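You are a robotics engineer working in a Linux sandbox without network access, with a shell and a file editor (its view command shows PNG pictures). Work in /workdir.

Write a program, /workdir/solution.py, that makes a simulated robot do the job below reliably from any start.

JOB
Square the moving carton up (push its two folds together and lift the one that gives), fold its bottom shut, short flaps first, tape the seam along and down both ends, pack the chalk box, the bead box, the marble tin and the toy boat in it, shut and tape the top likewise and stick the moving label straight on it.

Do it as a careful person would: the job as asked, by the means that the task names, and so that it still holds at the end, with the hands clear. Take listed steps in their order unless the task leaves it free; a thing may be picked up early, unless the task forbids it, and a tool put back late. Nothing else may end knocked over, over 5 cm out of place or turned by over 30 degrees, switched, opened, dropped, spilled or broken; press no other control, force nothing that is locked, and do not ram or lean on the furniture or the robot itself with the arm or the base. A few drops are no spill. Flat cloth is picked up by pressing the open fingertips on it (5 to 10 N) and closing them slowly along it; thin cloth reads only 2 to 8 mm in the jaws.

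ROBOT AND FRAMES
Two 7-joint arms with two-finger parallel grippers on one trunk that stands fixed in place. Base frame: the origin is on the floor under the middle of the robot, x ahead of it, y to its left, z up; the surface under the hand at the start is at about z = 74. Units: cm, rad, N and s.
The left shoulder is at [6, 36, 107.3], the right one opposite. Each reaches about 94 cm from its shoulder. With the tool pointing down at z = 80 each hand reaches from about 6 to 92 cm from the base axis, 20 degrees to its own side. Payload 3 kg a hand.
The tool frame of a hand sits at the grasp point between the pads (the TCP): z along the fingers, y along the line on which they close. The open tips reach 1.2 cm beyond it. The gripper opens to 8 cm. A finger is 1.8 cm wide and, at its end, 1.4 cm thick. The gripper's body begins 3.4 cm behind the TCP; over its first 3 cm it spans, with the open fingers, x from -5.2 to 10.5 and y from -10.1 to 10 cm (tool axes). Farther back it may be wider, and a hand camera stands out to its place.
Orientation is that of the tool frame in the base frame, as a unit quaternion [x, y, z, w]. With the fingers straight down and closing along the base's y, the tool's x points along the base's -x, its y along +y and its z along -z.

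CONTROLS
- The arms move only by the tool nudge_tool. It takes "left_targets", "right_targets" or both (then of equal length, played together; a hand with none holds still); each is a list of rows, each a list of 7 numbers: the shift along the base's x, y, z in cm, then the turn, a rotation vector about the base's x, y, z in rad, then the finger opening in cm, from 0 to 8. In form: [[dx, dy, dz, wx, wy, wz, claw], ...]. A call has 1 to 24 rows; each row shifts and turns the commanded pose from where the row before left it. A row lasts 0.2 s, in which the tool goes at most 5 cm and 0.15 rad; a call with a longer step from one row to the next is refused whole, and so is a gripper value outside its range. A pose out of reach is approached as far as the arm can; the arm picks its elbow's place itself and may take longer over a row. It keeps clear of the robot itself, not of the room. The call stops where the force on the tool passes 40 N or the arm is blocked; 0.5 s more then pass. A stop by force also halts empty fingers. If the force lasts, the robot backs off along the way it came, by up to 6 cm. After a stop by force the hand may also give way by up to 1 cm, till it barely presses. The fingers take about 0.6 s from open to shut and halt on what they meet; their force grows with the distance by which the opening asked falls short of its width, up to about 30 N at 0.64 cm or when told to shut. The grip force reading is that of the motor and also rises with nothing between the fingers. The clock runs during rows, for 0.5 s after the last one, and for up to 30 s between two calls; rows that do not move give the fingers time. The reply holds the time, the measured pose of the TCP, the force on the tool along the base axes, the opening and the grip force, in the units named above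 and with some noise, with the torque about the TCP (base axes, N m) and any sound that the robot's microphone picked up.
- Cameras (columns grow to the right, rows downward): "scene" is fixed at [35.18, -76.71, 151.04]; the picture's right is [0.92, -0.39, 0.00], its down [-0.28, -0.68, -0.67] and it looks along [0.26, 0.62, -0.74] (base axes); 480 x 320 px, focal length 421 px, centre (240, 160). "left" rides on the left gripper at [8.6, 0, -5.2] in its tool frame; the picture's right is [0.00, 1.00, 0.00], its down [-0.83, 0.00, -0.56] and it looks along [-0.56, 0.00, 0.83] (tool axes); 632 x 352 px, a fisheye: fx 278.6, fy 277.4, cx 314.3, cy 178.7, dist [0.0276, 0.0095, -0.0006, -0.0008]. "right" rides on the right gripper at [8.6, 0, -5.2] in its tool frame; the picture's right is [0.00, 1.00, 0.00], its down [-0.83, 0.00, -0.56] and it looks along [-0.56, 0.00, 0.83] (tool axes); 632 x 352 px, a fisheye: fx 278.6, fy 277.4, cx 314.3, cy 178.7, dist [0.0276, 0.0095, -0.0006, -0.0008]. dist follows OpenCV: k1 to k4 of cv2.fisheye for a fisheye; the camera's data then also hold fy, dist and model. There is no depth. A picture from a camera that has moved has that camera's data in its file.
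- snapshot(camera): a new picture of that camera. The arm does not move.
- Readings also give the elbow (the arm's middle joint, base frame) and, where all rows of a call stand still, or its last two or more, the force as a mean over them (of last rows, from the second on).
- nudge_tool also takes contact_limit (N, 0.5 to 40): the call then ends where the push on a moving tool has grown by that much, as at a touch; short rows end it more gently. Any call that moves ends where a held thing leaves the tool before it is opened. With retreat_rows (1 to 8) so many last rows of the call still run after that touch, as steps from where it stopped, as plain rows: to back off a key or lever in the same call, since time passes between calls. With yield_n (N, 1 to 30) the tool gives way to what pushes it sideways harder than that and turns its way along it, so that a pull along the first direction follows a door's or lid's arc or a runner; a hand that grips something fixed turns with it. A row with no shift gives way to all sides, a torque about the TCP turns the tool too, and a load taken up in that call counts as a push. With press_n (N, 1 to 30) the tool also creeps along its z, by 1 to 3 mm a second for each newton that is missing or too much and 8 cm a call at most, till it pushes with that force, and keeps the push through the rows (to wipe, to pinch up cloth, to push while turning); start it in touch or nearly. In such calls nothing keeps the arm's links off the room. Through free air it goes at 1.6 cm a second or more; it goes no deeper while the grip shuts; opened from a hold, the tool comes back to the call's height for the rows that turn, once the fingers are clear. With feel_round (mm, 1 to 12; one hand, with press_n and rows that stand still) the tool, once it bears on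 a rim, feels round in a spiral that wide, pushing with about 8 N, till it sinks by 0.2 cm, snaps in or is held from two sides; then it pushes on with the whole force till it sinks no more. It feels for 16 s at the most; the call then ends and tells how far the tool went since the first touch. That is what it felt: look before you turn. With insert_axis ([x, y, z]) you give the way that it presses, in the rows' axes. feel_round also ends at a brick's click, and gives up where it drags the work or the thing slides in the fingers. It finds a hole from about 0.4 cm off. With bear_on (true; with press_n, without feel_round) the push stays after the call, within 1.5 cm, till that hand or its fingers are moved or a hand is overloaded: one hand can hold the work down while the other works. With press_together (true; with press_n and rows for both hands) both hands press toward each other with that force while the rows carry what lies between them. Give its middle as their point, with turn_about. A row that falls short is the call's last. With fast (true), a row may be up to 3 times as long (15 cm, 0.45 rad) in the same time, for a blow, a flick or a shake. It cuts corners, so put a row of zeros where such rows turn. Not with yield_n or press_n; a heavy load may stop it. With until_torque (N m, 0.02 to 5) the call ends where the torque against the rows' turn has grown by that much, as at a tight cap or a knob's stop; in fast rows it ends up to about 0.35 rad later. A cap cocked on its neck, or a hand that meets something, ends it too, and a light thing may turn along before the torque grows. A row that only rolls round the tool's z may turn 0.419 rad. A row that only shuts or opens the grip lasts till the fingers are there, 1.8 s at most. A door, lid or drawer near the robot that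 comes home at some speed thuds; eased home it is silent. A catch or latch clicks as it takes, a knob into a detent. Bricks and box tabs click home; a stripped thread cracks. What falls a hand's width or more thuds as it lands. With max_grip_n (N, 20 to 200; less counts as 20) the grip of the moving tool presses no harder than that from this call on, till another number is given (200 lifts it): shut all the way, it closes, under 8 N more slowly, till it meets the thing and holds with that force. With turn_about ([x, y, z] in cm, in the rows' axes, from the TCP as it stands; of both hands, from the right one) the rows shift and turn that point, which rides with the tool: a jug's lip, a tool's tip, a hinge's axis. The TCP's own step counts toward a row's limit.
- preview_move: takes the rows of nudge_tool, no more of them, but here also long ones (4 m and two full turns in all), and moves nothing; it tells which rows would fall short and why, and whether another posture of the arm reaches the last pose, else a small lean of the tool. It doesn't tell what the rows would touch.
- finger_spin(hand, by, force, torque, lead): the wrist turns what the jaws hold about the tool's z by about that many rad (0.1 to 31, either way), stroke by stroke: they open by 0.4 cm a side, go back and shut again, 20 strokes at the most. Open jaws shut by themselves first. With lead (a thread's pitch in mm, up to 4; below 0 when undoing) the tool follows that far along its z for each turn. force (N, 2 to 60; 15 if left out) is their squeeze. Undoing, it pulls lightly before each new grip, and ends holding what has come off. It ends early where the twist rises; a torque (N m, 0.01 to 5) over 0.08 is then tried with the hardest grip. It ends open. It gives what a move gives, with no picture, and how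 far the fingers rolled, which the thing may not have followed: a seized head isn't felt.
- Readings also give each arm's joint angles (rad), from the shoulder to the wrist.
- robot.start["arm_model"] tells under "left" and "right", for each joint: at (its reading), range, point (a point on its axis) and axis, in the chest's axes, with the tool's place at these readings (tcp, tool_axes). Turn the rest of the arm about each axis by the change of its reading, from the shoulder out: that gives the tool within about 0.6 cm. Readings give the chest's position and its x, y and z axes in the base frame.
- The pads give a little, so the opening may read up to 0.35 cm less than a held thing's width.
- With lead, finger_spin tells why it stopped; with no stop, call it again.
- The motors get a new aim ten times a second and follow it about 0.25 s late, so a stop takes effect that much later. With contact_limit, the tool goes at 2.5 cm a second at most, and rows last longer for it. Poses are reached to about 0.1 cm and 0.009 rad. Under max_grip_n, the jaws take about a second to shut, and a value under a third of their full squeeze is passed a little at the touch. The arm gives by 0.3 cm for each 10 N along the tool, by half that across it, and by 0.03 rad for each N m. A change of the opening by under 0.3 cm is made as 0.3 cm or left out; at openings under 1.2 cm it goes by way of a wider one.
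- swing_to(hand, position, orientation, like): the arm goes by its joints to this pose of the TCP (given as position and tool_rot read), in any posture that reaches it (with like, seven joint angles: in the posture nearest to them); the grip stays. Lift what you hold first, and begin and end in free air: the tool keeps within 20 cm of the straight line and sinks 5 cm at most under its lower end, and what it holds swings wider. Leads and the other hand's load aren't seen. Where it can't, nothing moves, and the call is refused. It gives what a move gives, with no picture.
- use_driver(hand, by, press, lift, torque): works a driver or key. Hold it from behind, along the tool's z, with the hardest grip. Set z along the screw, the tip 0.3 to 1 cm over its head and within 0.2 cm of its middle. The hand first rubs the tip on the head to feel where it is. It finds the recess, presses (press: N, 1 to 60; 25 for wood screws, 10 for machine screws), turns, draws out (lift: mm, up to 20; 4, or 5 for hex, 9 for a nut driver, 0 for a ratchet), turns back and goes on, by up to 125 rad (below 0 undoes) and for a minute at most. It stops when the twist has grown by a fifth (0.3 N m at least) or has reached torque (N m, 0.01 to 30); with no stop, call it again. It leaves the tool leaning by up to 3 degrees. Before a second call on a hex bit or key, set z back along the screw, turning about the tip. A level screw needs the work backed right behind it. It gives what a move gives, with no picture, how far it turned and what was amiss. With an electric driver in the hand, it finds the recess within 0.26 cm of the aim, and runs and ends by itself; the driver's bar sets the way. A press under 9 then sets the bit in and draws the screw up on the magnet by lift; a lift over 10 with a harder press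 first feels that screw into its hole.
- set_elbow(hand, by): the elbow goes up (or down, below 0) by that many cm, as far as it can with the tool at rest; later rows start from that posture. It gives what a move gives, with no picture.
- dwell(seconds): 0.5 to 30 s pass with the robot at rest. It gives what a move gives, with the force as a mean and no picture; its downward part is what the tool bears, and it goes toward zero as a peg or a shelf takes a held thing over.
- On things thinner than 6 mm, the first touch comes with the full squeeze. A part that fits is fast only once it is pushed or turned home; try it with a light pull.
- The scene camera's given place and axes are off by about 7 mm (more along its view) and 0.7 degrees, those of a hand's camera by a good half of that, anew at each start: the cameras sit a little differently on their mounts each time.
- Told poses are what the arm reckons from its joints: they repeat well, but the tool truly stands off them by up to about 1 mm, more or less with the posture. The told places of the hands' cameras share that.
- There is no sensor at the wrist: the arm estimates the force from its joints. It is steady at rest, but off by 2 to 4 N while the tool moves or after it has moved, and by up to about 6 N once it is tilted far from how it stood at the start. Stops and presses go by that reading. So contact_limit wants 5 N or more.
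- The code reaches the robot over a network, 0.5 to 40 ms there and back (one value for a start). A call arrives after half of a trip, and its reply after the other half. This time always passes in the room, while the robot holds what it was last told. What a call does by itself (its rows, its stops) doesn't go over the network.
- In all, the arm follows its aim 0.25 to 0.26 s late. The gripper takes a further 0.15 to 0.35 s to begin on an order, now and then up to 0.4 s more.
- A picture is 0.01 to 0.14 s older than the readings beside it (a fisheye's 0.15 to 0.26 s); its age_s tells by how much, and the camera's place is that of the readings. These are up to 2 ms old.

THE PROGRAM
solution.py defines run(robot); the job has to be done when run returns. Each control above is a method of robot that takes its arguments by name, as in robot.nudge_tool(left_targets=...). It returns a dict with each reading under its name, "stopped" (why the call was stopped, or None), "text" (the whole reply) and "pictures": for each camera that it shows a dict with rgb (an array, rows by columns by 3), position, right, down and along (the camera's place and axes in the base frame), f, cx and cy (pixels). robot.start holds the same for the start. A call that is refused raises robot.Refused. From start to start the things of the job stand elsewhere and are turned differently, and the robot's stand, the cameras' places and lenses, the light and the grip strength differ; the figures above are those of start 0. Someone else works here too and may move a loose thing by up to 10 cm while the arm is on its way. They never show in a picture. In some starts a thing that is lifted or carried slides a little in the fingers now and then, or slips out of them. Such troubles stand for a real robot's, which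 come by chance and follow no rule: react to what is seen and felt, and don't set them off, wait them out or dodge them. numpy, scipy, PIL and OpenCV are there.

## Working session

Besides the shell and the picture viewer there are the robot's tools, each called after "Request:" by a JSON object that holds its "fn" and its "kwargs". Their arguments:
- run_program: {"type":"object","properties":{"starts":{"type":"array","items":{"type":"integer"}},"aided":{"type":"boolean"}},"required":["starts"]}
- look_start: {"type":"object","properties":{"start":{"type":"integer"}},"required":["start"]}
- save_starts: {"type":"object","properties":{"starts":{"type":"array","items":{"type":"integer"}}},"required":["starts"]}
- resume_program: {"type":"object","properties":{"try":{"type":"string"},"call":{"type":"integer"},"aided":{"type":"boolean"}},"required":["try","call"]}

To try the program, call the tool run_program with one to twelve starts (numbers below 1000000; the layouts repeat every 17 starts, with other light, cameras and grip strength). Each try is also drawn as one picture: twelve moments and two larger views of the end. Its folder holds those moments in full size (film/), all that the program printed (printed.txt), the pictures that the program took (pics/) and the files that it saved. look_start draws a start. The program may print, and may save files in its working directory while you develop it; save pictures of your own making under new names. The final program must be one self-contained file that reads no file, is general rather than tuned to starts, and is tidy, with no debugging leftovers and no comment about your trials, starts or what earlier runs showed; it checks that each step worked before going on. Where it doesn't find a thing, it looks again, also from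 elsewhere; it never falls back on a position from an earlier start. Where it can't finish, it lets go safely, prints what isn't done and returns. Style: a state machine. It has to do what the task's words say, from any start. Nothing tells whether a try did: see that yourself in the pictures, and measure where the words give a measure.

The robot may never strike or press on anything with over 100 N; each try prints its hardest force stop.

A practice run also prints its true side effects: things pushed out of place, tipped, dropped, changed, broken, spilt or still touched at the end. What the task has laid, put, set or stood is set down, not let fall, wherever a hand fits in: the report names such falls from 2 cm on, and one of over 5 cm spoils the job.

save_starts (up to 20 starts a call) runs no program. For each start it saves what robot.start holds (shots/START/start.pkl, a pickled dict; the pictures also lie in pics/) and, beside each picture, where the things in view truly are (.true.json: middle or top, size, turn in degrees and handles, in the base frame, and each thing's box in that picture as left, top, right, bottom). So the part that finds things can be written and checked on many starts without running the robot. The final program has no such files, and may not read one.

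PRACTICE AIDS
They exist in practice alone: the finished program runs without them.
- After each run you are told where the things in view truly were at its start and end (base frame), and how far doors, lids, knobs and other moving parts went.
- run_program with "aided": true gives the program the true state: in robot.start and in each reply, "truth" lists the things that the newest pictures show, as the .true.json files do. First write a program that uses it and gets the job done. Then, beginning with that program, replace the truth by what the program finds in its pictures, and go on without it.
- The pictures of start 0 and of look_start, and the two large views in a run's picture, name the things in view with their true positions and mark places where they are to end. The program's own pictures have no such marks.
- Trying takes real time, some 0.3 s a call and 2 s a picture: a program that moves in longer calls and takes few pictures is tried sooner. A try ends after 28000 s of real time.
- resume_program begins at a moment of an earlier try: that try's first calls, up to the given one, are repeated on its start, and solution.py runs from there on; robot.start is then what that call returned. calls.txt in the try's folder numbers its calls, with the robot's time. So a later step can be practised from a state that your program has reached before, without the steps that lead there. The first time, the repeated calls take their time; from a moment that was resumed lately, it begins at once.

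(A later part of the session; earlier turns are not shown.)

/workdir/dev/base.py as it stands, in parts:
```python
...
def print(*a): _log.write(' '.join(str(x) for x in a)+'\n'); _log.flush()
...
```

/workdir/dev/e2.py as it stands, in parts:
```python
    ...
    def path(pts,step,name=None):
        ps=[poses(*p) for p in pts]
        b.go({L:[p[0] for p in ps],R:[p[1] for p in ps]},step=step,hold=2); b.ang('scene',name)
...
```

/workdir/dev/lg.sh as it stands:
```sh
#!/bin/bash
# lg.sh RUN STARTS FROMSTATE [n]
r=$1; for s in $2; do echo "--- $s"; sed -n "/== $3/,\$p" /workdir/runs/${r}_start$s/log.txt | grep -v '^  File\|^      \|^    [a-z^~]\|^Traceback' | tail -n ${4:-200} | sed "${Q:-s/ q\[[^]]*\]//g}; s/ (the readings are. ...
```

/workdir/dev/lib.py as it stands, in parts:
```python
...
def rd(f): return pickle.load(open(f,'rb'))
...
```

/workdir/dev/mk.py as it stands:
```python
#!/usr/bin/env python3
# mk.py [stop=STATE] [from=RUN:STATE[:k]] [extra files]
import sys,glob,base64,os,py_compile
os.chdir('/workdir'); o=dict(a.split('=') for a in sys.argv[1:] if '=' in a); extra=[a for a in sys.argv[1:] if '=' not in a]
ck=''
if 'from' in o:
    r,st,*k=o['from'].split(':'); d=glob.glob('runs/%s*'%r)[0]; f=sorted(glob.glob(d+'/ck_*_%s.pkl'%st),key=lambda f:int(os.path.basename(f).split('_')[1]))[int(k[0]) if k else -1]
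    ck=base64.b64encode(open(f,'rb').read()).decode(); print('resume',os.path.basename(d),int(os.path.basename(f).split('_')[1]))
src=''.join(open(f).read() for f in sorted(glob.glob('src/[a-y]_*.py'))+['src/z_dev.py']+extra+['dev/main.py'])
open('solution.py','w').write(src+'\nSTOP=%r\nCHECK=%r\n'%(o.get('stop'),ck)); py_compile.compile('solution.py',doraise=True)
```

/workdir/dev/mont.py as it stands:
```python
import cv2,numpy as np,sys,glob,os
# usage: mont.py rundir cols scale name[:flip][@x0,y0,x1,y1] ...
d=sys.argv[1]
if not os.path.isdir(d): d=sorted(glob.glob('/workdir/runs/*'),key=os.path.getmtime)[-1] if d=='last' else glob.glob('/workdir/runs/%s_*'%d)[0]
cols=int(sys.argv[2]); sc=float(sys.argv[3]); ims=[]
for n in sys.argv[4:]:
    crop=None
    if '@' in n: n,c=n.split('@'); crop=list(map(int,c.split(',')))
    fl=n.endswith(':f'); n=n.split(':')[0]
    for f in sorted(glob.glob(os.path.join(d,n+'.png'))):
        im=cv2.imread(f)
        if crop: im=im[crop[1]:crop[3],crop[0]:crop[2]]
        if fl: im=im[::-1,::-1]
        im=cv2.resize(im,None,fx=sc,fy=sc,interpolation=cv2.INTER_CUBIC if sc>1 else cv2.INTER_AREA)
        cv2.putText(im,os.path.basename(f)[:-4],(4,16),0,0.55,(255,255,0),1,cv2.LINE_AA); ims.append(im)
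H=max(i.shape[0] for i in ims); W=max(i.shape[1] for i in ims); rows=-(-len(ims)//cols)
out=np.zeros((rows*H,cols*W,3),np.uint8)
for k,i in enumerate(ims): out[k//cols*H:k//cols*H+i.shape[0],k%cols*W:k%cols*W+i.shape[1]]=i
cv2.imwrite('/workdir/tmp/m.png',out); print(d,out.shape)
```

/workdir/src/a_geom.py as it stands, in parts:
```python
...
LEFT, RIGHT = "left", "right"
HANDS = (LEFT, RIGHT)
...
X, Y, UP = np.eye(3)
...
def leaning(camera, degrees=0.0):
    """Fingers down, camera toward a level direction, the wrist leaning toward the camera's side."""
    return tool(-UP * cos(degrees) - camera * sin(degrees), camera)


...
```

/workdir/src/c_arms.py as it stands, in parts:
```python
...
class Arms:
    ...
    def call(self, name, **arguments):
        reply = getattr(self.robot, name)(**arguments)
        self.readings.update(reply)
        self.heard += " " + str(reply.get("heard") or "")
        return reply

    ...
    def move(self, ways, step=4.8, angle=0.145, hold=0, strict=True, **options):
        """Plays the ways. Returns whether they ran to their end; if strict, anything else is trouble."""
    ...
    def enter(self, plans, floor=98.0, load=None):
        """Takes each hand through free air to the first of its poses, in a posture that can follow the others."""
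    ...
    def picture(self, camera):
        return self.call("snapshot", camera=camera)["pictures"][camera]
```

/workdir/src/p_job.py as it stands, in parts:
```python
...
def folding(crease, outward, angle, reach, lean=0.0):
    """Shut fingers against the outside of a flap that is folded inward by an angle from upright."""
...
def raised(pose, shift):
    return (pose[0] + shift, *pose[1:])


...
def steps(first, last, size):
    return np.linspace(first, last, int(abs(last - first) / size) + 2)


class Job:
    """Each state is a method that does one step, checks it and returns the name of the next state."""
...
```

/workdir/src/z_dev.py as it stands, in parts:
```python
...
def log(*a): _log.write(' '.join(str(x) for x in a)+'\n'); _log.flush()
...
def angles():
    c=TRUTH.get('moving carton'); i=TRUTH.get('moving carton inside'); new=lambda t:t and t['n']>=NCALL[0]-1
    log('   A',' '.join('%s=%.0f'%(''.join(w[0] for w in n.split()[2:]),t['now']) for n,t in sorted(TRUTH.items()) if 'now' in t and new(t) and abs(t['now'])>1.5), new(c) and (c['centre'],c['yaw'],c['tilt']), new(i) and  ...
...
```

View /workdir/tmp/m.png

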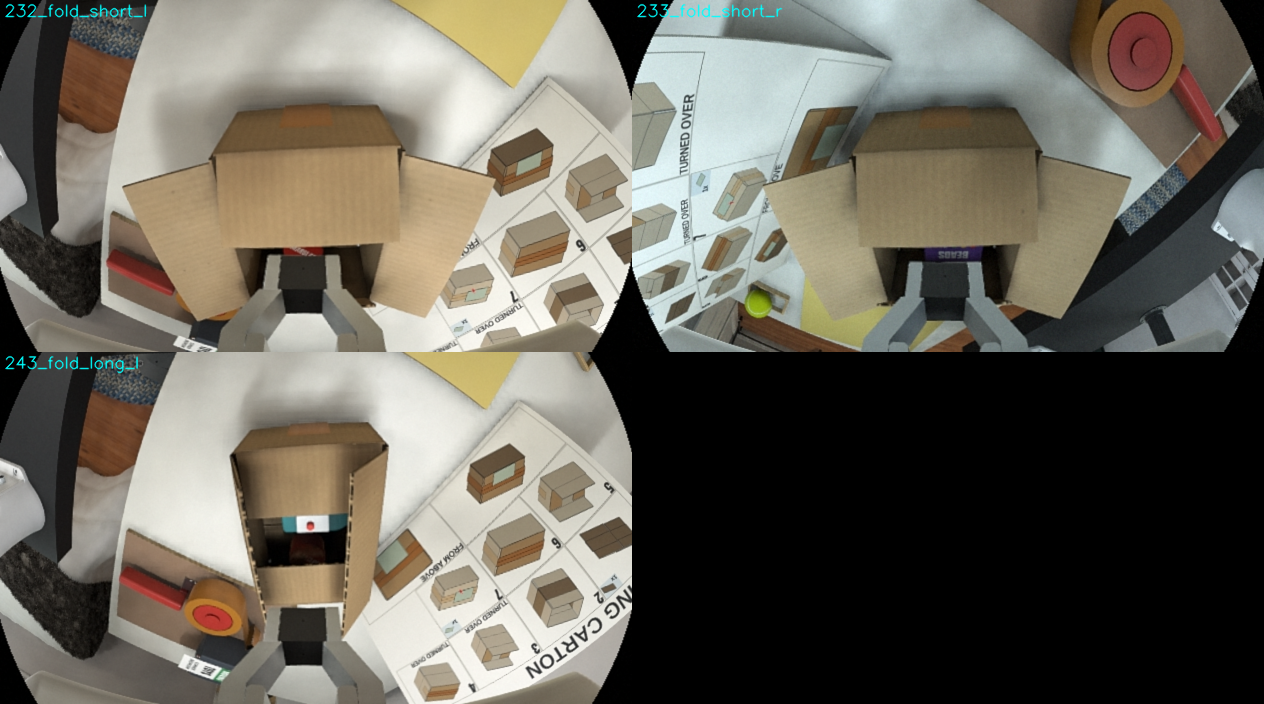

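```bash
cd /workdir; cat > dev/x_fold.py <<'E'
def fold_long(self):
    arms, box = self.arms, self.box
    outward = {LEFT: -box.b, RIGHT: box.b}
    first = -60
    def at(hand, angle):
        return folding(box(0, 0, self.rim) + 7.5 * outward[hand], outward[hand], angle,
                       np.interp(angle, [0, 60, 100], [6, 4.5, 4]), np.interp(angle, [0, 60], [0, 28]))
    def beside(hand, height):
        return raised(at(hand, first), 2 * outward[hand] + height * UP)
    def holding(height):
        return box(0, 4.3, self.rim + 1.2 + height), leaning(box.b), 8
    def peek(w):
        log(w); arms.picture('right'); angles(); arms.picture('left'); angles()
    arms.enter({LEFT: [beside(LEFT, 12), at(LEFT, 0), at(LEFT, 92)], RIGHT: [holding(14), at(RIGHT, 92)]})
    arms.move({LEFT: [beside(LEFT, 0)], RIGHT: [holding(4)]})
    arms.move({RIGHT: [holding(-0.5)]}, step=1.2)
    arms.move({LEFT: [at(LEFT, angle) for angle in steps(first, 65, 9)]}, step=1.2)
    arms.move({RIGHT: [holding(3), holding(11), beside(RIGHT, 8), beside(RIGHT, 0)]}, step=3)
    arms.move({LEFT: [at(LEFT, angle) for angle in steps(65, 92, 9)]}, step=1.2)
    arms.move({RIGHT: [at(RIGHT, angle) for angle in steps(first, 92, 9)]}, step=1.2, hold=2)
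    peek('down')
    arms.move({hand: [at(hand, angle) for angle in steps(92, 5, 9)] for hand in HANDS}, step=1.2, hold=2)
    peek('up')
    arms.move({hand: [at(hand, angle) for angle in steps(5, 92, 9)] for hand in HANDS}, step=1.2, hold=1)
    arms.move({hand: [at(hand, angle) for angle in steps(92, 5, 9)] for hand in HANDS}, step=1.2, hold=2)
    peek('twice')
    arms.move({hand: [at(hand, angle) for angle in steps(5, 92, 9)] for hand in HANDS}, step=1.2, hold=1)
    arms.call('dwell',seconds=6)
    arms.move({hand: [at(hand, angle) for angle in steps(92, 5, 9)] for hand in HANDS}, step=1.2, hold=2)
    peek('held 6')
    arms.call('dwell',seconds=6)
    peek('waited 6')
Job.fold_long=fold_long
E
python3 dev/mk.py from=052_start7:fold_long dev/x_fold.py
```

```text
resume 052_start7 233
```

Request:
{"fn": "resume_program", "kwargs": {"try": "052_start7", "call": 233, "aided": true}}

```text
start 7: the program ran to its end; ended at 478 s after 24 calls; force stops 0; side effects: none; picture: runs/053_start7/film.png
truly, at the start (base frame, cm): moving carton middle [47.8, 3.0, 74.2], turned -80.0 degrees; chalk box middle [63.7, 28.8, 76.4], turned 96.0 degrees; moving carton inside top [43.4, 2.3, 81.8], turned -80.0 degrees; bead box middle [51.7, 48.1, 76.8], turned 96.0 degrees; marble tin middle [53.7, 38.1, 76.8], turned 9.0 degrees; toy boat middle [61.4, 44.2, 77.0], turned 95.0 degrees; moving label middle [59.0, -47.7, 82.6], turned -88.0 degrees; small yellow play board middle [52.6, 36.6, 74.5], turned 9.0 degrees; moving carton back top flap middle [59.1, -10.2, 75.1], turned to 0.0 degrees (shut 90.0, open 0.0); moving carton leaflet middle [82.3, 5.7, 87.3], turned -92.0 degrees; moving carton back wall middle [50.4, -11.7, 75.1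], turned to 178.0 degrees (shut 90.0, open 0.0); red tape gun middle [51.4, -31.6, 78.0], turned 2.0 degrees; moving carton left wall middle [47.2, 6.5, 74.8], turned to 2.0 degrees (shut 90.0, open 0.0); moving carton left bottom flap middle [38.9, 5.0, 74.8], turned to 0.0 degrees (shut 90.0, open 0.0); moving carton left top flap middle [55.6, 7.9, 74.8], turned to 0.0 degrees (shut 90.0, open 0.0); moving carton front top flap middle [56.6, 4.5, 74.2], turned to 0.0 degrees (shut 90.0, open 0.0)
truly, at the end (base frame, cm): moving carton middle [64.6, 0.6, 79.2], turned -56.0 degrees; moving carton inside top [58.3, -3.7, 74.8], turned -56.0 degrees; marble tin middle [62.0, -10.7, 76.5], turned -4.0 degrees; toy boat middle [59.5, -3.6, 78.9], turned 35.0 degrees; moving label middle [59.0, -47.7, 82.6], turned -88.0 degrees; moving carton front top flap middle [62.7, -0.7, 87.3], turned to 37.3 degrees (shut 90.0, open 0.0); moving carton back top flap middle [53.9, -7.4, 87.6], turned to 31.4 degrees (shut 90.0, open 0.0); moving carton back wall middle [52.2, -8.5, 79.2], turned to 92.1 degrees (shut 90.0, open 0.0); moving carton left top flap middle [54.4, 2.2, 84.0], turned to 88.2 degrees (shut 90.0, open 0.0); moving carton right top flap middle [62.5, -10.1, 84.1], turned to 88.0 degrees (shut 90.0, open 0.0); moving carton left wall middle [52.1, 5.3, 79.2], turned to 87.9 degrees (shut 90.0, open 0.0); moving carton leaflet middle [82.4, 5.7, 87.3], turned -92.0 degrees; moving carton right bottom flap middle [62.5, -10.1, 74.5], turned to 89.7 degrees (shut 90.0, open 0.0); red tape gun middle [51.1, -31.5, 78.0], turned 1.0 degrees; small brown play board middle [51.8, -40.1, 74.5], turned -88.0 degrees; small yellow play board middle [52.6, 37.0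, 74.5], turned 9.0 degrees
truly, parts that move: moving carton back top flap turns from 90 (shut) to 0 (open) degrees: 0 at the start, -64.3 to 83.3 on the way, 31.4 at the end; moving carton back wall turns from 90 (shut) to 0 (open) degrees: 178 at the start, 92.1 to 178 on the way, 92.1 at the end; moving carton left wall turns from 90 (shut) to 0 (open) degrees: 2 at the start, 2 to 87.9 on the way, 87.9 at the end; moving carton left bottom flap turns from 90 (shut) to 0 (open) degrees: 0 at the start, 0 to 89.7 on the way, 89.7 at the end; moving carton left top flap turns from 90 (shut) to 0 (open) degrees: 0 at the start, -63.2 to 110.5 on the way, 88.2 at the end; moving carton front top flap turns from 90 (shut) to 0 (open) degrees: 0 at the start, -63.3 to 89.3 on the way, 37.3 at the end; moving carton right top flap turns from 90 (shut) to 0 (open) degrees: -60.8 at the start, -60.8 to 106.4 on the way, 88 at the end; moving carton right wall turns from 90 (shut) to 0 (open) degrees: 87.9 at the start, 87.9 to 87.9 on the way, 87.9 at the end
```

```bash
cd /workdir; dev/lg.sh 053 7 fold_long; python3 dev/mont.py runs/053_start7 2 1 '24[0-6]*fold*'; grep -n "A \|== " runs/047_start7/log.txt runs/046_start7/log.txt | cut -c1-200
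```

```text
--- 7
== fold_long 233 429s
#234 432s L[72.3 5.5 99.5] F[-1.3 1.0 0.7] o0.0 R[54.6 -6.5 99.7] F[0.9 0.5 -1.1] o8.0 
#235 433s L[72.3 5.5 87.5] F[-0.9 0.3 0.7] o0.0 R[54.5 -6.5 89.7] F[-1.0 -0.5 0.0] o8.0 
#236 434s R[54.6 -6.5 85.3] F[-0.7 -1.3 4.0] o8.0 
#237 438s L[61.1 -1.9 88.0] F[0.8 3.8 0.5] o0.0 
#238 442s R[44.1 -13.5 87.8] F[-0.1 0.1 -0.4] o0.0 
#239 443s L[60.6 -2.4 86.2] F[-5.4 2.3 7.9] o0.0 
#240 448s R[55.6 -5.8 86.5] F[1.4 0.8 4.4] o0.0 
down
   A bbf=90 btf=83 bw=92 fbf=90 ftf=89 ltf=90 lw=88 rtf=90 rw=88 ([64.6, 0.6, 79.3], -56.0, 90) [58.3, -3.7, 74.8]
   A bbf=90 btf=83 bw=92 fbf=90 ftf=89 lbf=90 ltf=90 lw=88 rbf=90 rtf=90 rw=88 ([64.6, 0.6, 79.3], -56.0, 90) [58.3, -3.7, 74.8]
#243 452s L[65.0 0.7 91.3] F[-0.3 1.7 0.4] o0.0 R[51.2 -8.7 91.6] F[1.7 -0.9 -0.9] o0.0 
up
   A bbf=90 btf=22 bw=92 fbf=90 ftf=36 lbf=90 ltf=88 lw=88 rbf=90 rtf=88 rw=88 ([64.6, 0.6, 79.3], -56.0, 90) False
   A bbf=90 btf=22 bw=92 fbf=90 ftf=36 lbf=90 ltf=88 lw=88 rbf=90 rtf=88 rw=88 ([64.6, 0.6, 79.3], -56.0, 90) False
#246 455s L[60.7 -2.2 86.2] F[-2.3 3.9 3.5] o0.0 R[55.6 -5.8 86.5] F[0.6 0.0 4.8] o0.0 
#247 458s L[65.0 0.6 91.2] F[-1.4 1.7 1.6] o0.0 R[51.3 -8.7 91.6] F[1.2 -0.8 0.7] o0.0 
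twice
   A bbf=90 btf=25 bw=92 ftf=36 lbf=90 ltf=88 lw=88 rbf=90 rtf=88 rw=88 ([64.6, 0.6, 79.3], -56.0, 90) False
   A bbf=90 btf=25 bw=92 ftf=36 lbf=90 ltf=88 lw=88 rbf=90 rtf=88 rw=88 ([64.6, 0.6, 79.3], -56.0, 90) False
#250 462s L[60.7 -2.2 86.1] F[-1.1 0.8 4.2] o0.0 R[55.6 -5.8 86.4] F[1.6 0.1 3.9] o0.0 
#251 468s 
#252 471s L[65.0 0.7 91.3] F[0.2 -1.1 0.3] o0.0 R[51.2 -8.7 91.6] F[0.3 -0.2 -0.4] o0.0 
held 6
   A bbf=90 btf=31 bw=92 ftf=37 lbf=90 ltf=88 lw=88 rbf=90 rtf=88 rw=88 ([64.6, 0.6, 79.2], -56.0, 90) False
   A bbf=90 btf=31 bw=92 ftf=37 lbf=90 ltf=88 lw=88 rbf=90 rtf=88 rw=88 ([64.6, 0.6, 79.2], -56.0, 90) False
#255 478s 
waited 6
   A bbf=90 btf=31 bw=92 ftf=37 lbf=90 ltf=88 lw=88 rbf=90 rtf=88 rw=88 ([64.6, 0.6, 79.2], -56.0, 90) False
   A bbf=90 btf=31 bw=92 ftf=37 lbf=90 ltf=88 lw=88 rbf=90 rtf=88 rw=88 ([64.6, 0.6, 79.2], -56.0, 90) False
runs/053_start7 (704, 1264, 3)
runs/047_start7/log.txt:1:== fold_long 54 119s
runs/047_start7/log.txt:13:   A bbf=46 bw=92 fbf=42 lbf=88 lw=88 rbf=88 rw=88 ([51.7, -8.6, 86.6], -53.0, 90) [57.9, -4.0, 91.1]
runs/047_start7/log.txt:14:== take_gun 65 144s
runs/047_start7/log.txt:28:== tape 73 157s
runs/046_start7/log.txt:1:== survey 0 0s
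runs/046_start7/log.txt:12:   A bw=178 lw=2 ([47.8, 3.0, 74.2], -80.0, 0) [43.4, 2.3, 81.8]
runs/046_start7/log.txt:13:== place_flat 11 22s
runs/046_start7/log.txt:25:   A bw=178 lw=2 ([39.5, 3.5, 74.2], -90.0, 0) [35.0, 3.6, 81.8]
runs/046_start7/log.txt:26:== open_up 20 37s
runs/046_start7/log.txt:41:   A bw=134 lw=46 False [49.9, -4.4, 81.8]
runs/046_start7/log.txt:42:== stand_up 32 75s
runs/046_start7/log.txt:48:== square 37 86s
runs/046_start7/log.txt:52:   A bw=124 lw=56 rw=56 ([50.3, -6.1, 86.8], -53.0, 91) [56.5, -1.5, 91.2]
runs/046_start7/log.txt:60:   A bbf=-25 bw=91 fbf=-24 lw=89 rw=89 ([51.8, -8.7, 86.6], -53.0, 90) [58.0, -4.1, 91.1]
runs/046_start7/log.txt:61:== fold_short 48 110s
runs/046_start7/log.txt:67:   A bbf=-25 bw=93 fbf=-24 lbf=57 lw=87 rbf=57 rw=87 ([51.7, -8.6, 86.6], -53.0, 90) [57.9, -4.0, 91.1]
runs/046_start7/log.txt:68:== fold_long 54 119s
```

View /workdir/tmp/m.png

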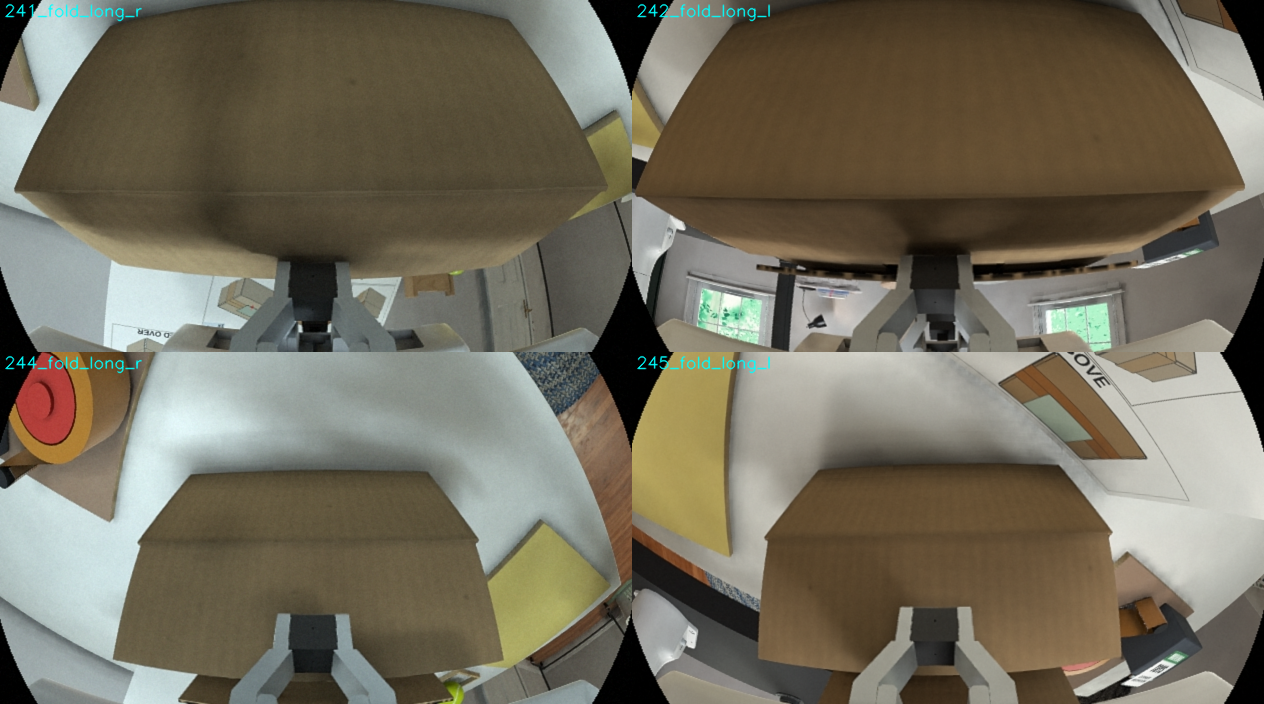

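```bash
cd /workdir; tail -25 runs/053_start7/calls.txt | cut -c1-260; python3 - <<'E'
exec(open('/workdir/dev/lib.py').read())
np.set_printoptions(precision=2, suppress=True, linewidth=220)
for d in ['046_start7','047_start7','049_start7','050_start7','051_start7','052_start7']:
    for f in sorted(glob.glob('runs/'+d+'/ck_*.pkl')):
        ck=rd(f); n=ck['n']
        g=glob.glob('runs/'+d+'/%03d_*.pkl'%n)
        if g:
            st=rd(g[0])['state']
            print(d,os.path.basename(f),[ (np.array(st[h+'_position'])-ck['aim'][h][0], round(np.degrees((Rotation.from_quat(st[h+'_tool_rot'])*Rotation.from_matrix(ck['aim'][h][1]).inv()).magnitude()),2)) for h in HANDS])
E
```

```text
233 428.9 s snapshot
234 431.9 s nudge_tool
235 433.2 s nudge_tool
236 434.5 s nudge_tool
237 438.4 s nudge_tool
238 441.6 s nudge_tool
239 443.2 s nudge_tool
240 448.2 s nudge_tool
241 448.2 s snapshot
242 448.3 s snapshot
243 451.6 s nudge_tool
244 451.7 s snapshot
245 451.7 s snapshot
246 454.9 s nudge_tool
247 458.2 s nudge_tool
248 458.3 s snapshot
249 458.3 s snapshot
250 461.5 s nudge_tool
251 468.0 s dwell
252 471.4 s nudge_tool
253 471.4 s snapshot
254 471.5 s snapshot
255 478.0 s dwell
256 478.1 s snapshot
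257 478.1 s snapshot
046_start7 ck_011_place_flat.pkl [(array([ 0.08, -0.01, -0.08]), np.float64(0.2)), (array([ 0.01,  0.  , -0.01]), np.float64(0.0))]
046_start7 ck_020_open_up.pkl [(array([ 0.01, -0.08, -0.15]), np.float64(0.24)), (array([ 0.02, -0.08, -0.08]), np.float64(0.3))]
046_start7 ck_032_stand_up.pkl [(array([ 0.1 ,  0.  , -0.06]), np.float64(0.26)), (array([ 0.04, -0.02, -0.12]), np.float64(0.11))]
046_start7 ck_048_fold_short.pkl [(array([0.03, 0.11, 0.  ]), np.float64(0.3)), (array([0.06, 0.06, 0.04]), np.float64(0.48))]
046_start7 ck_054_fold_long.pkl [(array([-0.  ,  0.19, -0.11]), np.float64(0.51)), (array([0.1 , 0.03, 0.02]), np.float64(0.26))]
047_start7 ck_065_take_gun.pkl [(array([0.1 , 0.06, 0.04]), np.float64(0.67)), (array([ 0.05, -0.08,  0.01]), np.float64(0.36))]
047_start7 ck_073_tape.pkl [(array([0.13, 0.04, 0.02]), np.float64(0.32)), (array([ 0.02, -0.19,  0.  ]), np.float64(0.54))]
049_start7 ck_118_return_gun.pkl [(array([0.03, 0.04, 0.06]), np.float64(0.64)), (array([-0.05,  0.02, -0.03]), np.float64(0.35))]
049_start7 ck_126_turn_over.pkl [(array([ 0.08,  0.07, -0.  ]), np.float64(0.49)), (array([-0.1 ,  0.12, -0.1 ]), np.float64(0.2))]
049_start7 ck_145_spread.pkl [(array([ 0.03,  0.02, -0.01]), np.float64(0.16)), (array([0., 0., 0.]), np.float64(0.0))]
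049_start7 ck_157_find_toy.pkl [(array([ 0.05,  0.03, -0.06]), np.float64(0.47)), (array([ 0.01, -0.06,  0.14]), np.float64(0.32))]
050_start7 ck_144_spread.pkl [(array([-0.02,  0.02, -0.05]), np.float64(0.11)), (array([0., 0., 0.]), np.float64(0.0))]
050_start7 ck_156_take_toy.pkl [(array([-0.07,  0.08, -0.01]), np.float64(0.23)), (array([ 0.06, -0.06,  0.02]), np.float64(0.17))]
051_start7 ck_173_take_toy.pkl [(array([-0.02,  0.04, -0.08]), np.float64(0.11)), (array([-0.01, -0.05,  0.04]), np.float64(0.36))]
051_start7 ck_190_take_toy.pkl [(array([-0.08,  0.05,  0.04]), np.float64(0.33)), (array([ 0.06, -0.06,  0.09]), np.float64(0.38))]
051_start7 ck_207_take_toy.pkl [(array([ 0.01,  0.12, -0.02]), np.float64(0.3)), (array([ 0.08, -0.04,  0.08]), np.float64(0.29))]
051_start7 ck_224_look_box.pkl [(array([-0.05, -0.02,  0.02]), np.float64(0.55)), (array([ 0.1 , -0.11,  0.09]), np.float64(0.29))]
051_start7 ck_227_fold_short.pkl [(array([-0.02,  0.04, -0.04]), np.float64(0.4)), (array([ 0.08, -0.06,  0.13]), np.float64(0.42))]
052_start7 ck_233_fold_long.pkl [(array([ 0.01,  0.08, -0.08]), np.float64(0.46)), (array([ 0.11, -0.12,  0.17]), np.float64(0.12))]
052_start7 ck_243_take_gun.pkl [(array([ 0.04,  0.  , -0.05]), np.float64(0.29)), (array([ 0.06, -0.06,  0.08]), np.float64(0.36))]
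052_start7 ck_251_tape.pkl [(array([ 0.04,  0.  , -0.06]), np.float64(0.29)), (array([-0.09, -0.14,  0.19]), np.float64(0.45))]
```

```bash
cd /workdir; Q='s/xx//' W=260 dev/lg.sh 052 7 take_gun; Q='s/xx//' W=260 dev/lg.sh 049 7 tape 300 | head -60; tail -5 runs/052_start7/calls.txt
```

```text
--- 7
== take_gun 243 453s
#244 457s R[46.6 -33.6 102.2] F[-1.3 -0.8 -0.6] o7.0 q[-1.9 1.4 2.0 2.8 -1.5 1.3 -2.2] 
   fit [46.2 -33.4 0.8] 0.76
   fit [38.5 -33.5 180.8] 0.64
   gun centre [51.2 -31.7 74.0] 0.8
   T red tape gun {'centre': [51.1, -31.5, 78.0], 'yaw': 1.0, 'tilt': 0, 'handles': [[41.7, -33.4, 78.0]]}
#246 460s R[44.9 -33.6 80.9] F[-2.3 -1.8 -2.9] o7.0 q[-1.4 0.6 1.1 2.7 -2.3 0.4 -1.4] 
#247 461s R[46.1 -33.5 78.1] F[-2.3 -0.6 -1.0] o7.0 q[-1.3 0.7 1.0 2.6 -2.4 0.5 -1.4] 
#248 463s R[46.1 -33.5 78.1] F[-1.9 0.3 -1.4] o2.2 q[-1.3 0.7 1.0 2.6 -2.3 0.5 -1.4] 
   fit [0.3 -0.2 1.6] 0.57
   gun err centre [0.3 -0.1 -0.2] handle [0.2 -0.0 0.0]
#250 467s R[46.1 -33.5 103.2] F[-1.7 -1.8 -5.9] o2.2 q[-1.0 -0.3 0.8 2.4 -2.6 -0.6 -0.5] 
   fit [0.3 -0.2 1.9] 0.47
   gun err centre [0.3 -0.1 -0.2] handle [0.3 -0.1 -0.0]
== tape 251 467s
#252 469s L[54.1 2.4 100.1] F[1.2 -1.9 2.3] o8.0 q[-0.9 0.8 1.5 2.2 -1.1 0.7 0.3] 
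#253 470s L[54.2 2.4 92.5] F[1.1 3.4 12.0] o8.0 q[-0.7 0.8 1.3 2.2 -1.3 0.5 0.4] 
#254 471s L[54.1 2.4 87.2] F[-0.4 1.0 4.9] o8.0 q[-0.6 0.9 1.1 2.2 -1.4 0.5 0.5] 
#255 473s L[54.1 2.4 85.8] F[1.2 0.1 8.3] o8.0 q[-0.6 0.9 1.1 2.2 -1.5 0.5 0.6] 
REFUSED swing_to it found no way there; nothing moved
<run_path>.Trouble: the right arm found no way (it found no way there; nothing moved)

--- 7
== tape 73 157s
#74 158s L[53.4 2.2 107.5] F[-0.5 -0.7 1.6] o8.0 q[-1.0 0.7 1.7 2.2 -0.9 0.8 0.3] 
#75 159s L[53.3 2.1 99.5] F[-0.1 -1.5 0.5] o8.0 q[-0.9 0.7 1.5 2.3 -1.1 0.6 0.4] 
#76 161s L[53.4 2.1 94.9] F[-1.1 0.9 10.2] o7.9 q[-0.8 0.7 1.3 2.3 -1.1 0.5 0.4] 
#77 162s L[53.4 2.0 93.6] F[-1.6 -0.4 14.7] o7.8 q[-0.7 0.7 1.3 2.3 -1.2 0.5 0.5] 
#78 165s sw R[62.5 -30.1 116.8] F[-0.9 -1.9 -8.2] o2.2 q[-1.7 0.9 1.9 2.3 -0.3 0.5 -1.5] 
#79 167s sw R[78.4 -31.6 108.0] F[0.4 -0.9 -9.2] o2.2 q[-1.1 1.0 1.4 1.8 0.5 0.4 -0.7] 
   fit [0.2 -0.2 0.1] 0.61
   gun err centre [-0.0 0.5 -0.2] handle [-0.0 0.3 -0.2]
#81 169s R[76.1 -29.1 95.8] F[1.2 -2.4 -8.4] o2.2 q[-1.1 1.2 1.3 1.9 0.5 0.3 -0.9] 
#82 171s R[76.0 -28.8 95.8] F[1.2 -1.9 -8.4] o2.2 q[-1.1 1.2 1.3 1.9 0.5 0.3 -0.9] 
#83 172s R[75.9 -28.7 95.9] F[1.3 -1.9 -7.9] o2.2 q[-1.1 1.2 1.3 1.9 0.5 0.3 -0.9] 
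#84 173s R[75.7 -28.4 95.8] F[0.2 -2.2 -9.5] o2.2 q[-1.1 1.2 1.3 2.0 0.5 0.3 -0.9] 
#85 174s R[75.6 -28.4 95.9] F[1.8 -3.3 -8.7] o2.2 q[-1.1 1.2 1.3 2.0 0.5 0.3 -0.9] heard: rip
#86 175s R[75.5 -28.3 95.9] F[3.7 -6.5 -9.2] o2.2 q[-1.1 1.2 1.3 2.0 0.5 0.3 -0.9] 
#87 176s R[75.4 -28.2 95.9] F[4.9 -10.0 -8.7] o2.2 q[-1.1 1.2 1.3 2.0 0.5 0.2 -0.9] 
#88 179s R[76.5 -29.5 95.9] F[1.3 -2.2 -11.4] o2.2 q[-1.1 1.3 1.3 1.9 0.6 0.5 -0.7] heard: rip
#89 180s sw R[76.0 -28.5 100.3] F[1.8 -2.0 -10.3] o2.2 q[-1.2 1.3 1.4 2.0 0.2 0.3 -0.5] 
#90 182s sw R[74.7 -26.8 104.4] F[-0.2 -2.1 -9.1] o2.2 q[-1.2 1.3 1.5 2.0 -0.3 0.2 -0.3] 
#91 183s sw R[72.9 -24.4 108.0] F[0.1 -2.2 -10.0] o2.2 q[-1.2 1.2 1.5 2.1 -0.7 0.2 0.0] 
#92 184s sw R[70.7 -21.4 110.8] F[-0.2 -2.8 -8.4] o2.2 q[-1.2 1.1 1.5 2.1 -1.2 0.1 0.4] 
#93 186s sw R[68.1 -17.9 112.7] F[0.3 -2.1 -9.1] o2.2 q[-1.2 1.1 1.6 2.1 -1.7 0.2 0.7] 
#94 187s sw R[65.3 -14.3 113.6] F[-0.5 -1.8 -8.1] o2.2 q[-1.2 1.0 1.6 2.2 -1.9 0.4 0.9] 
#95 188s R[65.3 -14.3 113.4] F[-0.3 -1.6 -7.4] o2.2 q[-1.2 1.0 1.6 2.2 -2.0 0.4 0.9] 
#96 189s R[65.3 -14.2 113.0] F[-0.9 -2.1 -7.2] o2.2 q[-1.2 1.0 1.6 2.2 -2.0 0.4 0.9] 
#97 190s R[65.3 -14.2 112.8] F[-0.9 -1.8 -8.2] o2.2 q[-1.2 1.0 1.6 2.2 -2.0 0.4 0.9] 
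#98 191s R[65.3 -14.2 112.6] F[-0.6 -1.9 -6.9] o2.2 q[-1.2 1.0 1.6 2.2 -2.0 0.4 0.9] 
#99 192s R[65.3 -14.2 112.4] F[0.4 -2.7 -4.9] o2.2 q[-1.2 1.0 1.6 2.2 -2.0 0.4 0.9] 
#100 194s R[65.3 -14.2 112.3] F[0.5 -2.6 -1.2] o2.2 q[-1.2 1.0 1.6 2.2 -2.0 0.4 0.9] heard: rip
#101 197s R[58.1 -4.9 112.3] F[-1.3 -3.5 0.6] o2.2 q[-1.1 1.0 1.7 2.3 -2.2 0.6 1.2] heard: rip, rip
#102 200s L[62.9 7.2 96.5] F[0.4 1.6 1.3] o6.0 q[-0.6 1.3 1.5 1.5 -0.8 1.5 -1.6] 
#103 204s R[48.5 7.9 111.8] F[0.6 -2.9 0.5] o2.2 q[-0.8 0.7 1.8 2.3 -2.1 0.9 1.3] heard: rip, rip, rip
#104 207s R[39.0 21.1 99.2] F[-0.7 -1.7 -8.4] o2.2 q[0.4 0.7 1.0 2.1 -2.2 1.6 1.0] 
#105 208s L[59.6 4.7 94.6] F[-0.3 0.3 0.9] o6.0 q[-0.6 1.3 1.5 1.7 -0.8 1.4 -1.5] 
#106 210s L[59.6 4.7 93.4] F[0.3 0.0 8.6] o6.0 q[-0.6 1.3 1.5 1.7 -0.8 1.4 -1.5] 
#107 212s R[39.1 20.9 99.3] F[-1.7 -1.2 -8.8] o2.2 q[0.4 0.7 1.0 2.1 -2.2 1.6 1.0] 
#108 213s R[39.2 20.6 99.3] F[-2.6 -1.3 -7.8] o2.2 q[0.3 0.7 1.0 2.1 -2.2 1.6 1.0] 
#109 214s R[39.4 20.5 99.2] F[-3.6 -0.5 -8.2] o2.2 q[0.3 0.7 1.0 2.1 -2.2 1.6 1.0] 
#110 215s R[39.5 20.3 99.3] F[-3.3 0.4 -8.9] o2.2 q[0.3 0.7 1.0 2.1 -2.2 1.6 1.0] 
#111 216s R[39.7 20.1 99.3] F[-2.3 0.4 -8.7] o2.2 q[0.3 0.7 1.0 2.1 -2.2 1.6 1.0] 
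#112 217s R[39.8 19.9 99.3] F[-2.6 0.6 -9.1] o2.2 q[0.3 0.7 1.0 2.1 -2.2 1.6 1.0] 
#113 218s R[39.8 19.8 99.3] F[-5.0 3.5 -8.3] o2.2 q[0.3 0.7 1.0 2.1 -2.2 1.6 1.0] heard: rip
#114 221s R[39.7 19.7 94.1] F[-5.8 2.1 -7.6] o2.2 q[0.4 0.8 1.0 2.1 -2.3 1.6 1.0] heard: rip
#115 224s R[46.6 10.5 105.2] F[-4.8 2.8 -4.9] o2.2 q[-0.6 0.6 1.6 2.3 -2.2 0.9 1.5] heard: snap
#116 226s R[41.9 16.8 106.6] F[-1.3 -3.1 -9.0] o2.2 q[-0.3 0.6 1.5 2.2 -2.1 1.1 1.5] 
#117 228s L[61.8 23.8 103.6] F[-1.8 0.2 0.3] o6.0 q[-1.0 1.2 1.6 1.7 -0.7 1.7 -1.7] R[42.0 16.7 118.6] F[-1.6 -2.4 -9.7] o2.2 q[-0.5 0.6 1.8 2.1 -1.9 1.1 1.2] 
   fit [0.1 0.1 2.8] 0.55
   gun err centre [0.2 -0.0 -0.2] handle [-0.3 -0.3 -0.3]
== return_gun 118 228s
#119 229s R[57.9 -3.9 120.5] F[-0.3 -1.6 -9.1] o2.2 q[-1.1 1.0 1.9 2.2 -1.9 0.7 0.9] 
#120 234s R[46.3 -33.4 99.8] F[-1.2 0.0 -5.8] o2.2 q[-2.0 1.3 1.9 2.8 -1.6 1.1 -2.1] 
   fit [0.3 -0.1 0.8] 0.51
   gun err centre [0.4 -0.1 -0.2] handle [0.3 -0.0 -0.1]
#122 236s R[46.2 -33.4 79.9] F[-0.3 -1.0 -7.3] o2.2 q[-1.5 0.9 1.2 2.7 -2.3 0.7 -1.6] 
#123 238s R[46.2 -33.4 78.1] F[-2.2 -0.6 -5.0] o2.2 q[-1.5 0.9 1.1 2.7 -2.3 0.7 -1.6] 
#124 240s R[46.2 -33.3 78.1] F[-0.7 -1.1 0.9] o7.0 q[-1.5 0.9 1.1 2.7 -2.3 0.7 -1.6] 
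#125 242s R[46.2 -33.4 102.0] F[-2.3 -1.3 -2.1] o7.0 q[-2.3 0.8 2.3 2.8 -1.1 0.6 -2.3] 
   fit [46.2 -33.4 0.6] 0.76
   fit [38.5 -33.5 180.8] 0.63
251 467.1 s snapshot
252 468.7 s nudge_tool
253 469.6 s nudge_tool
254 471.1 s nudge_tool
255 472.7 s nudge_tool
```

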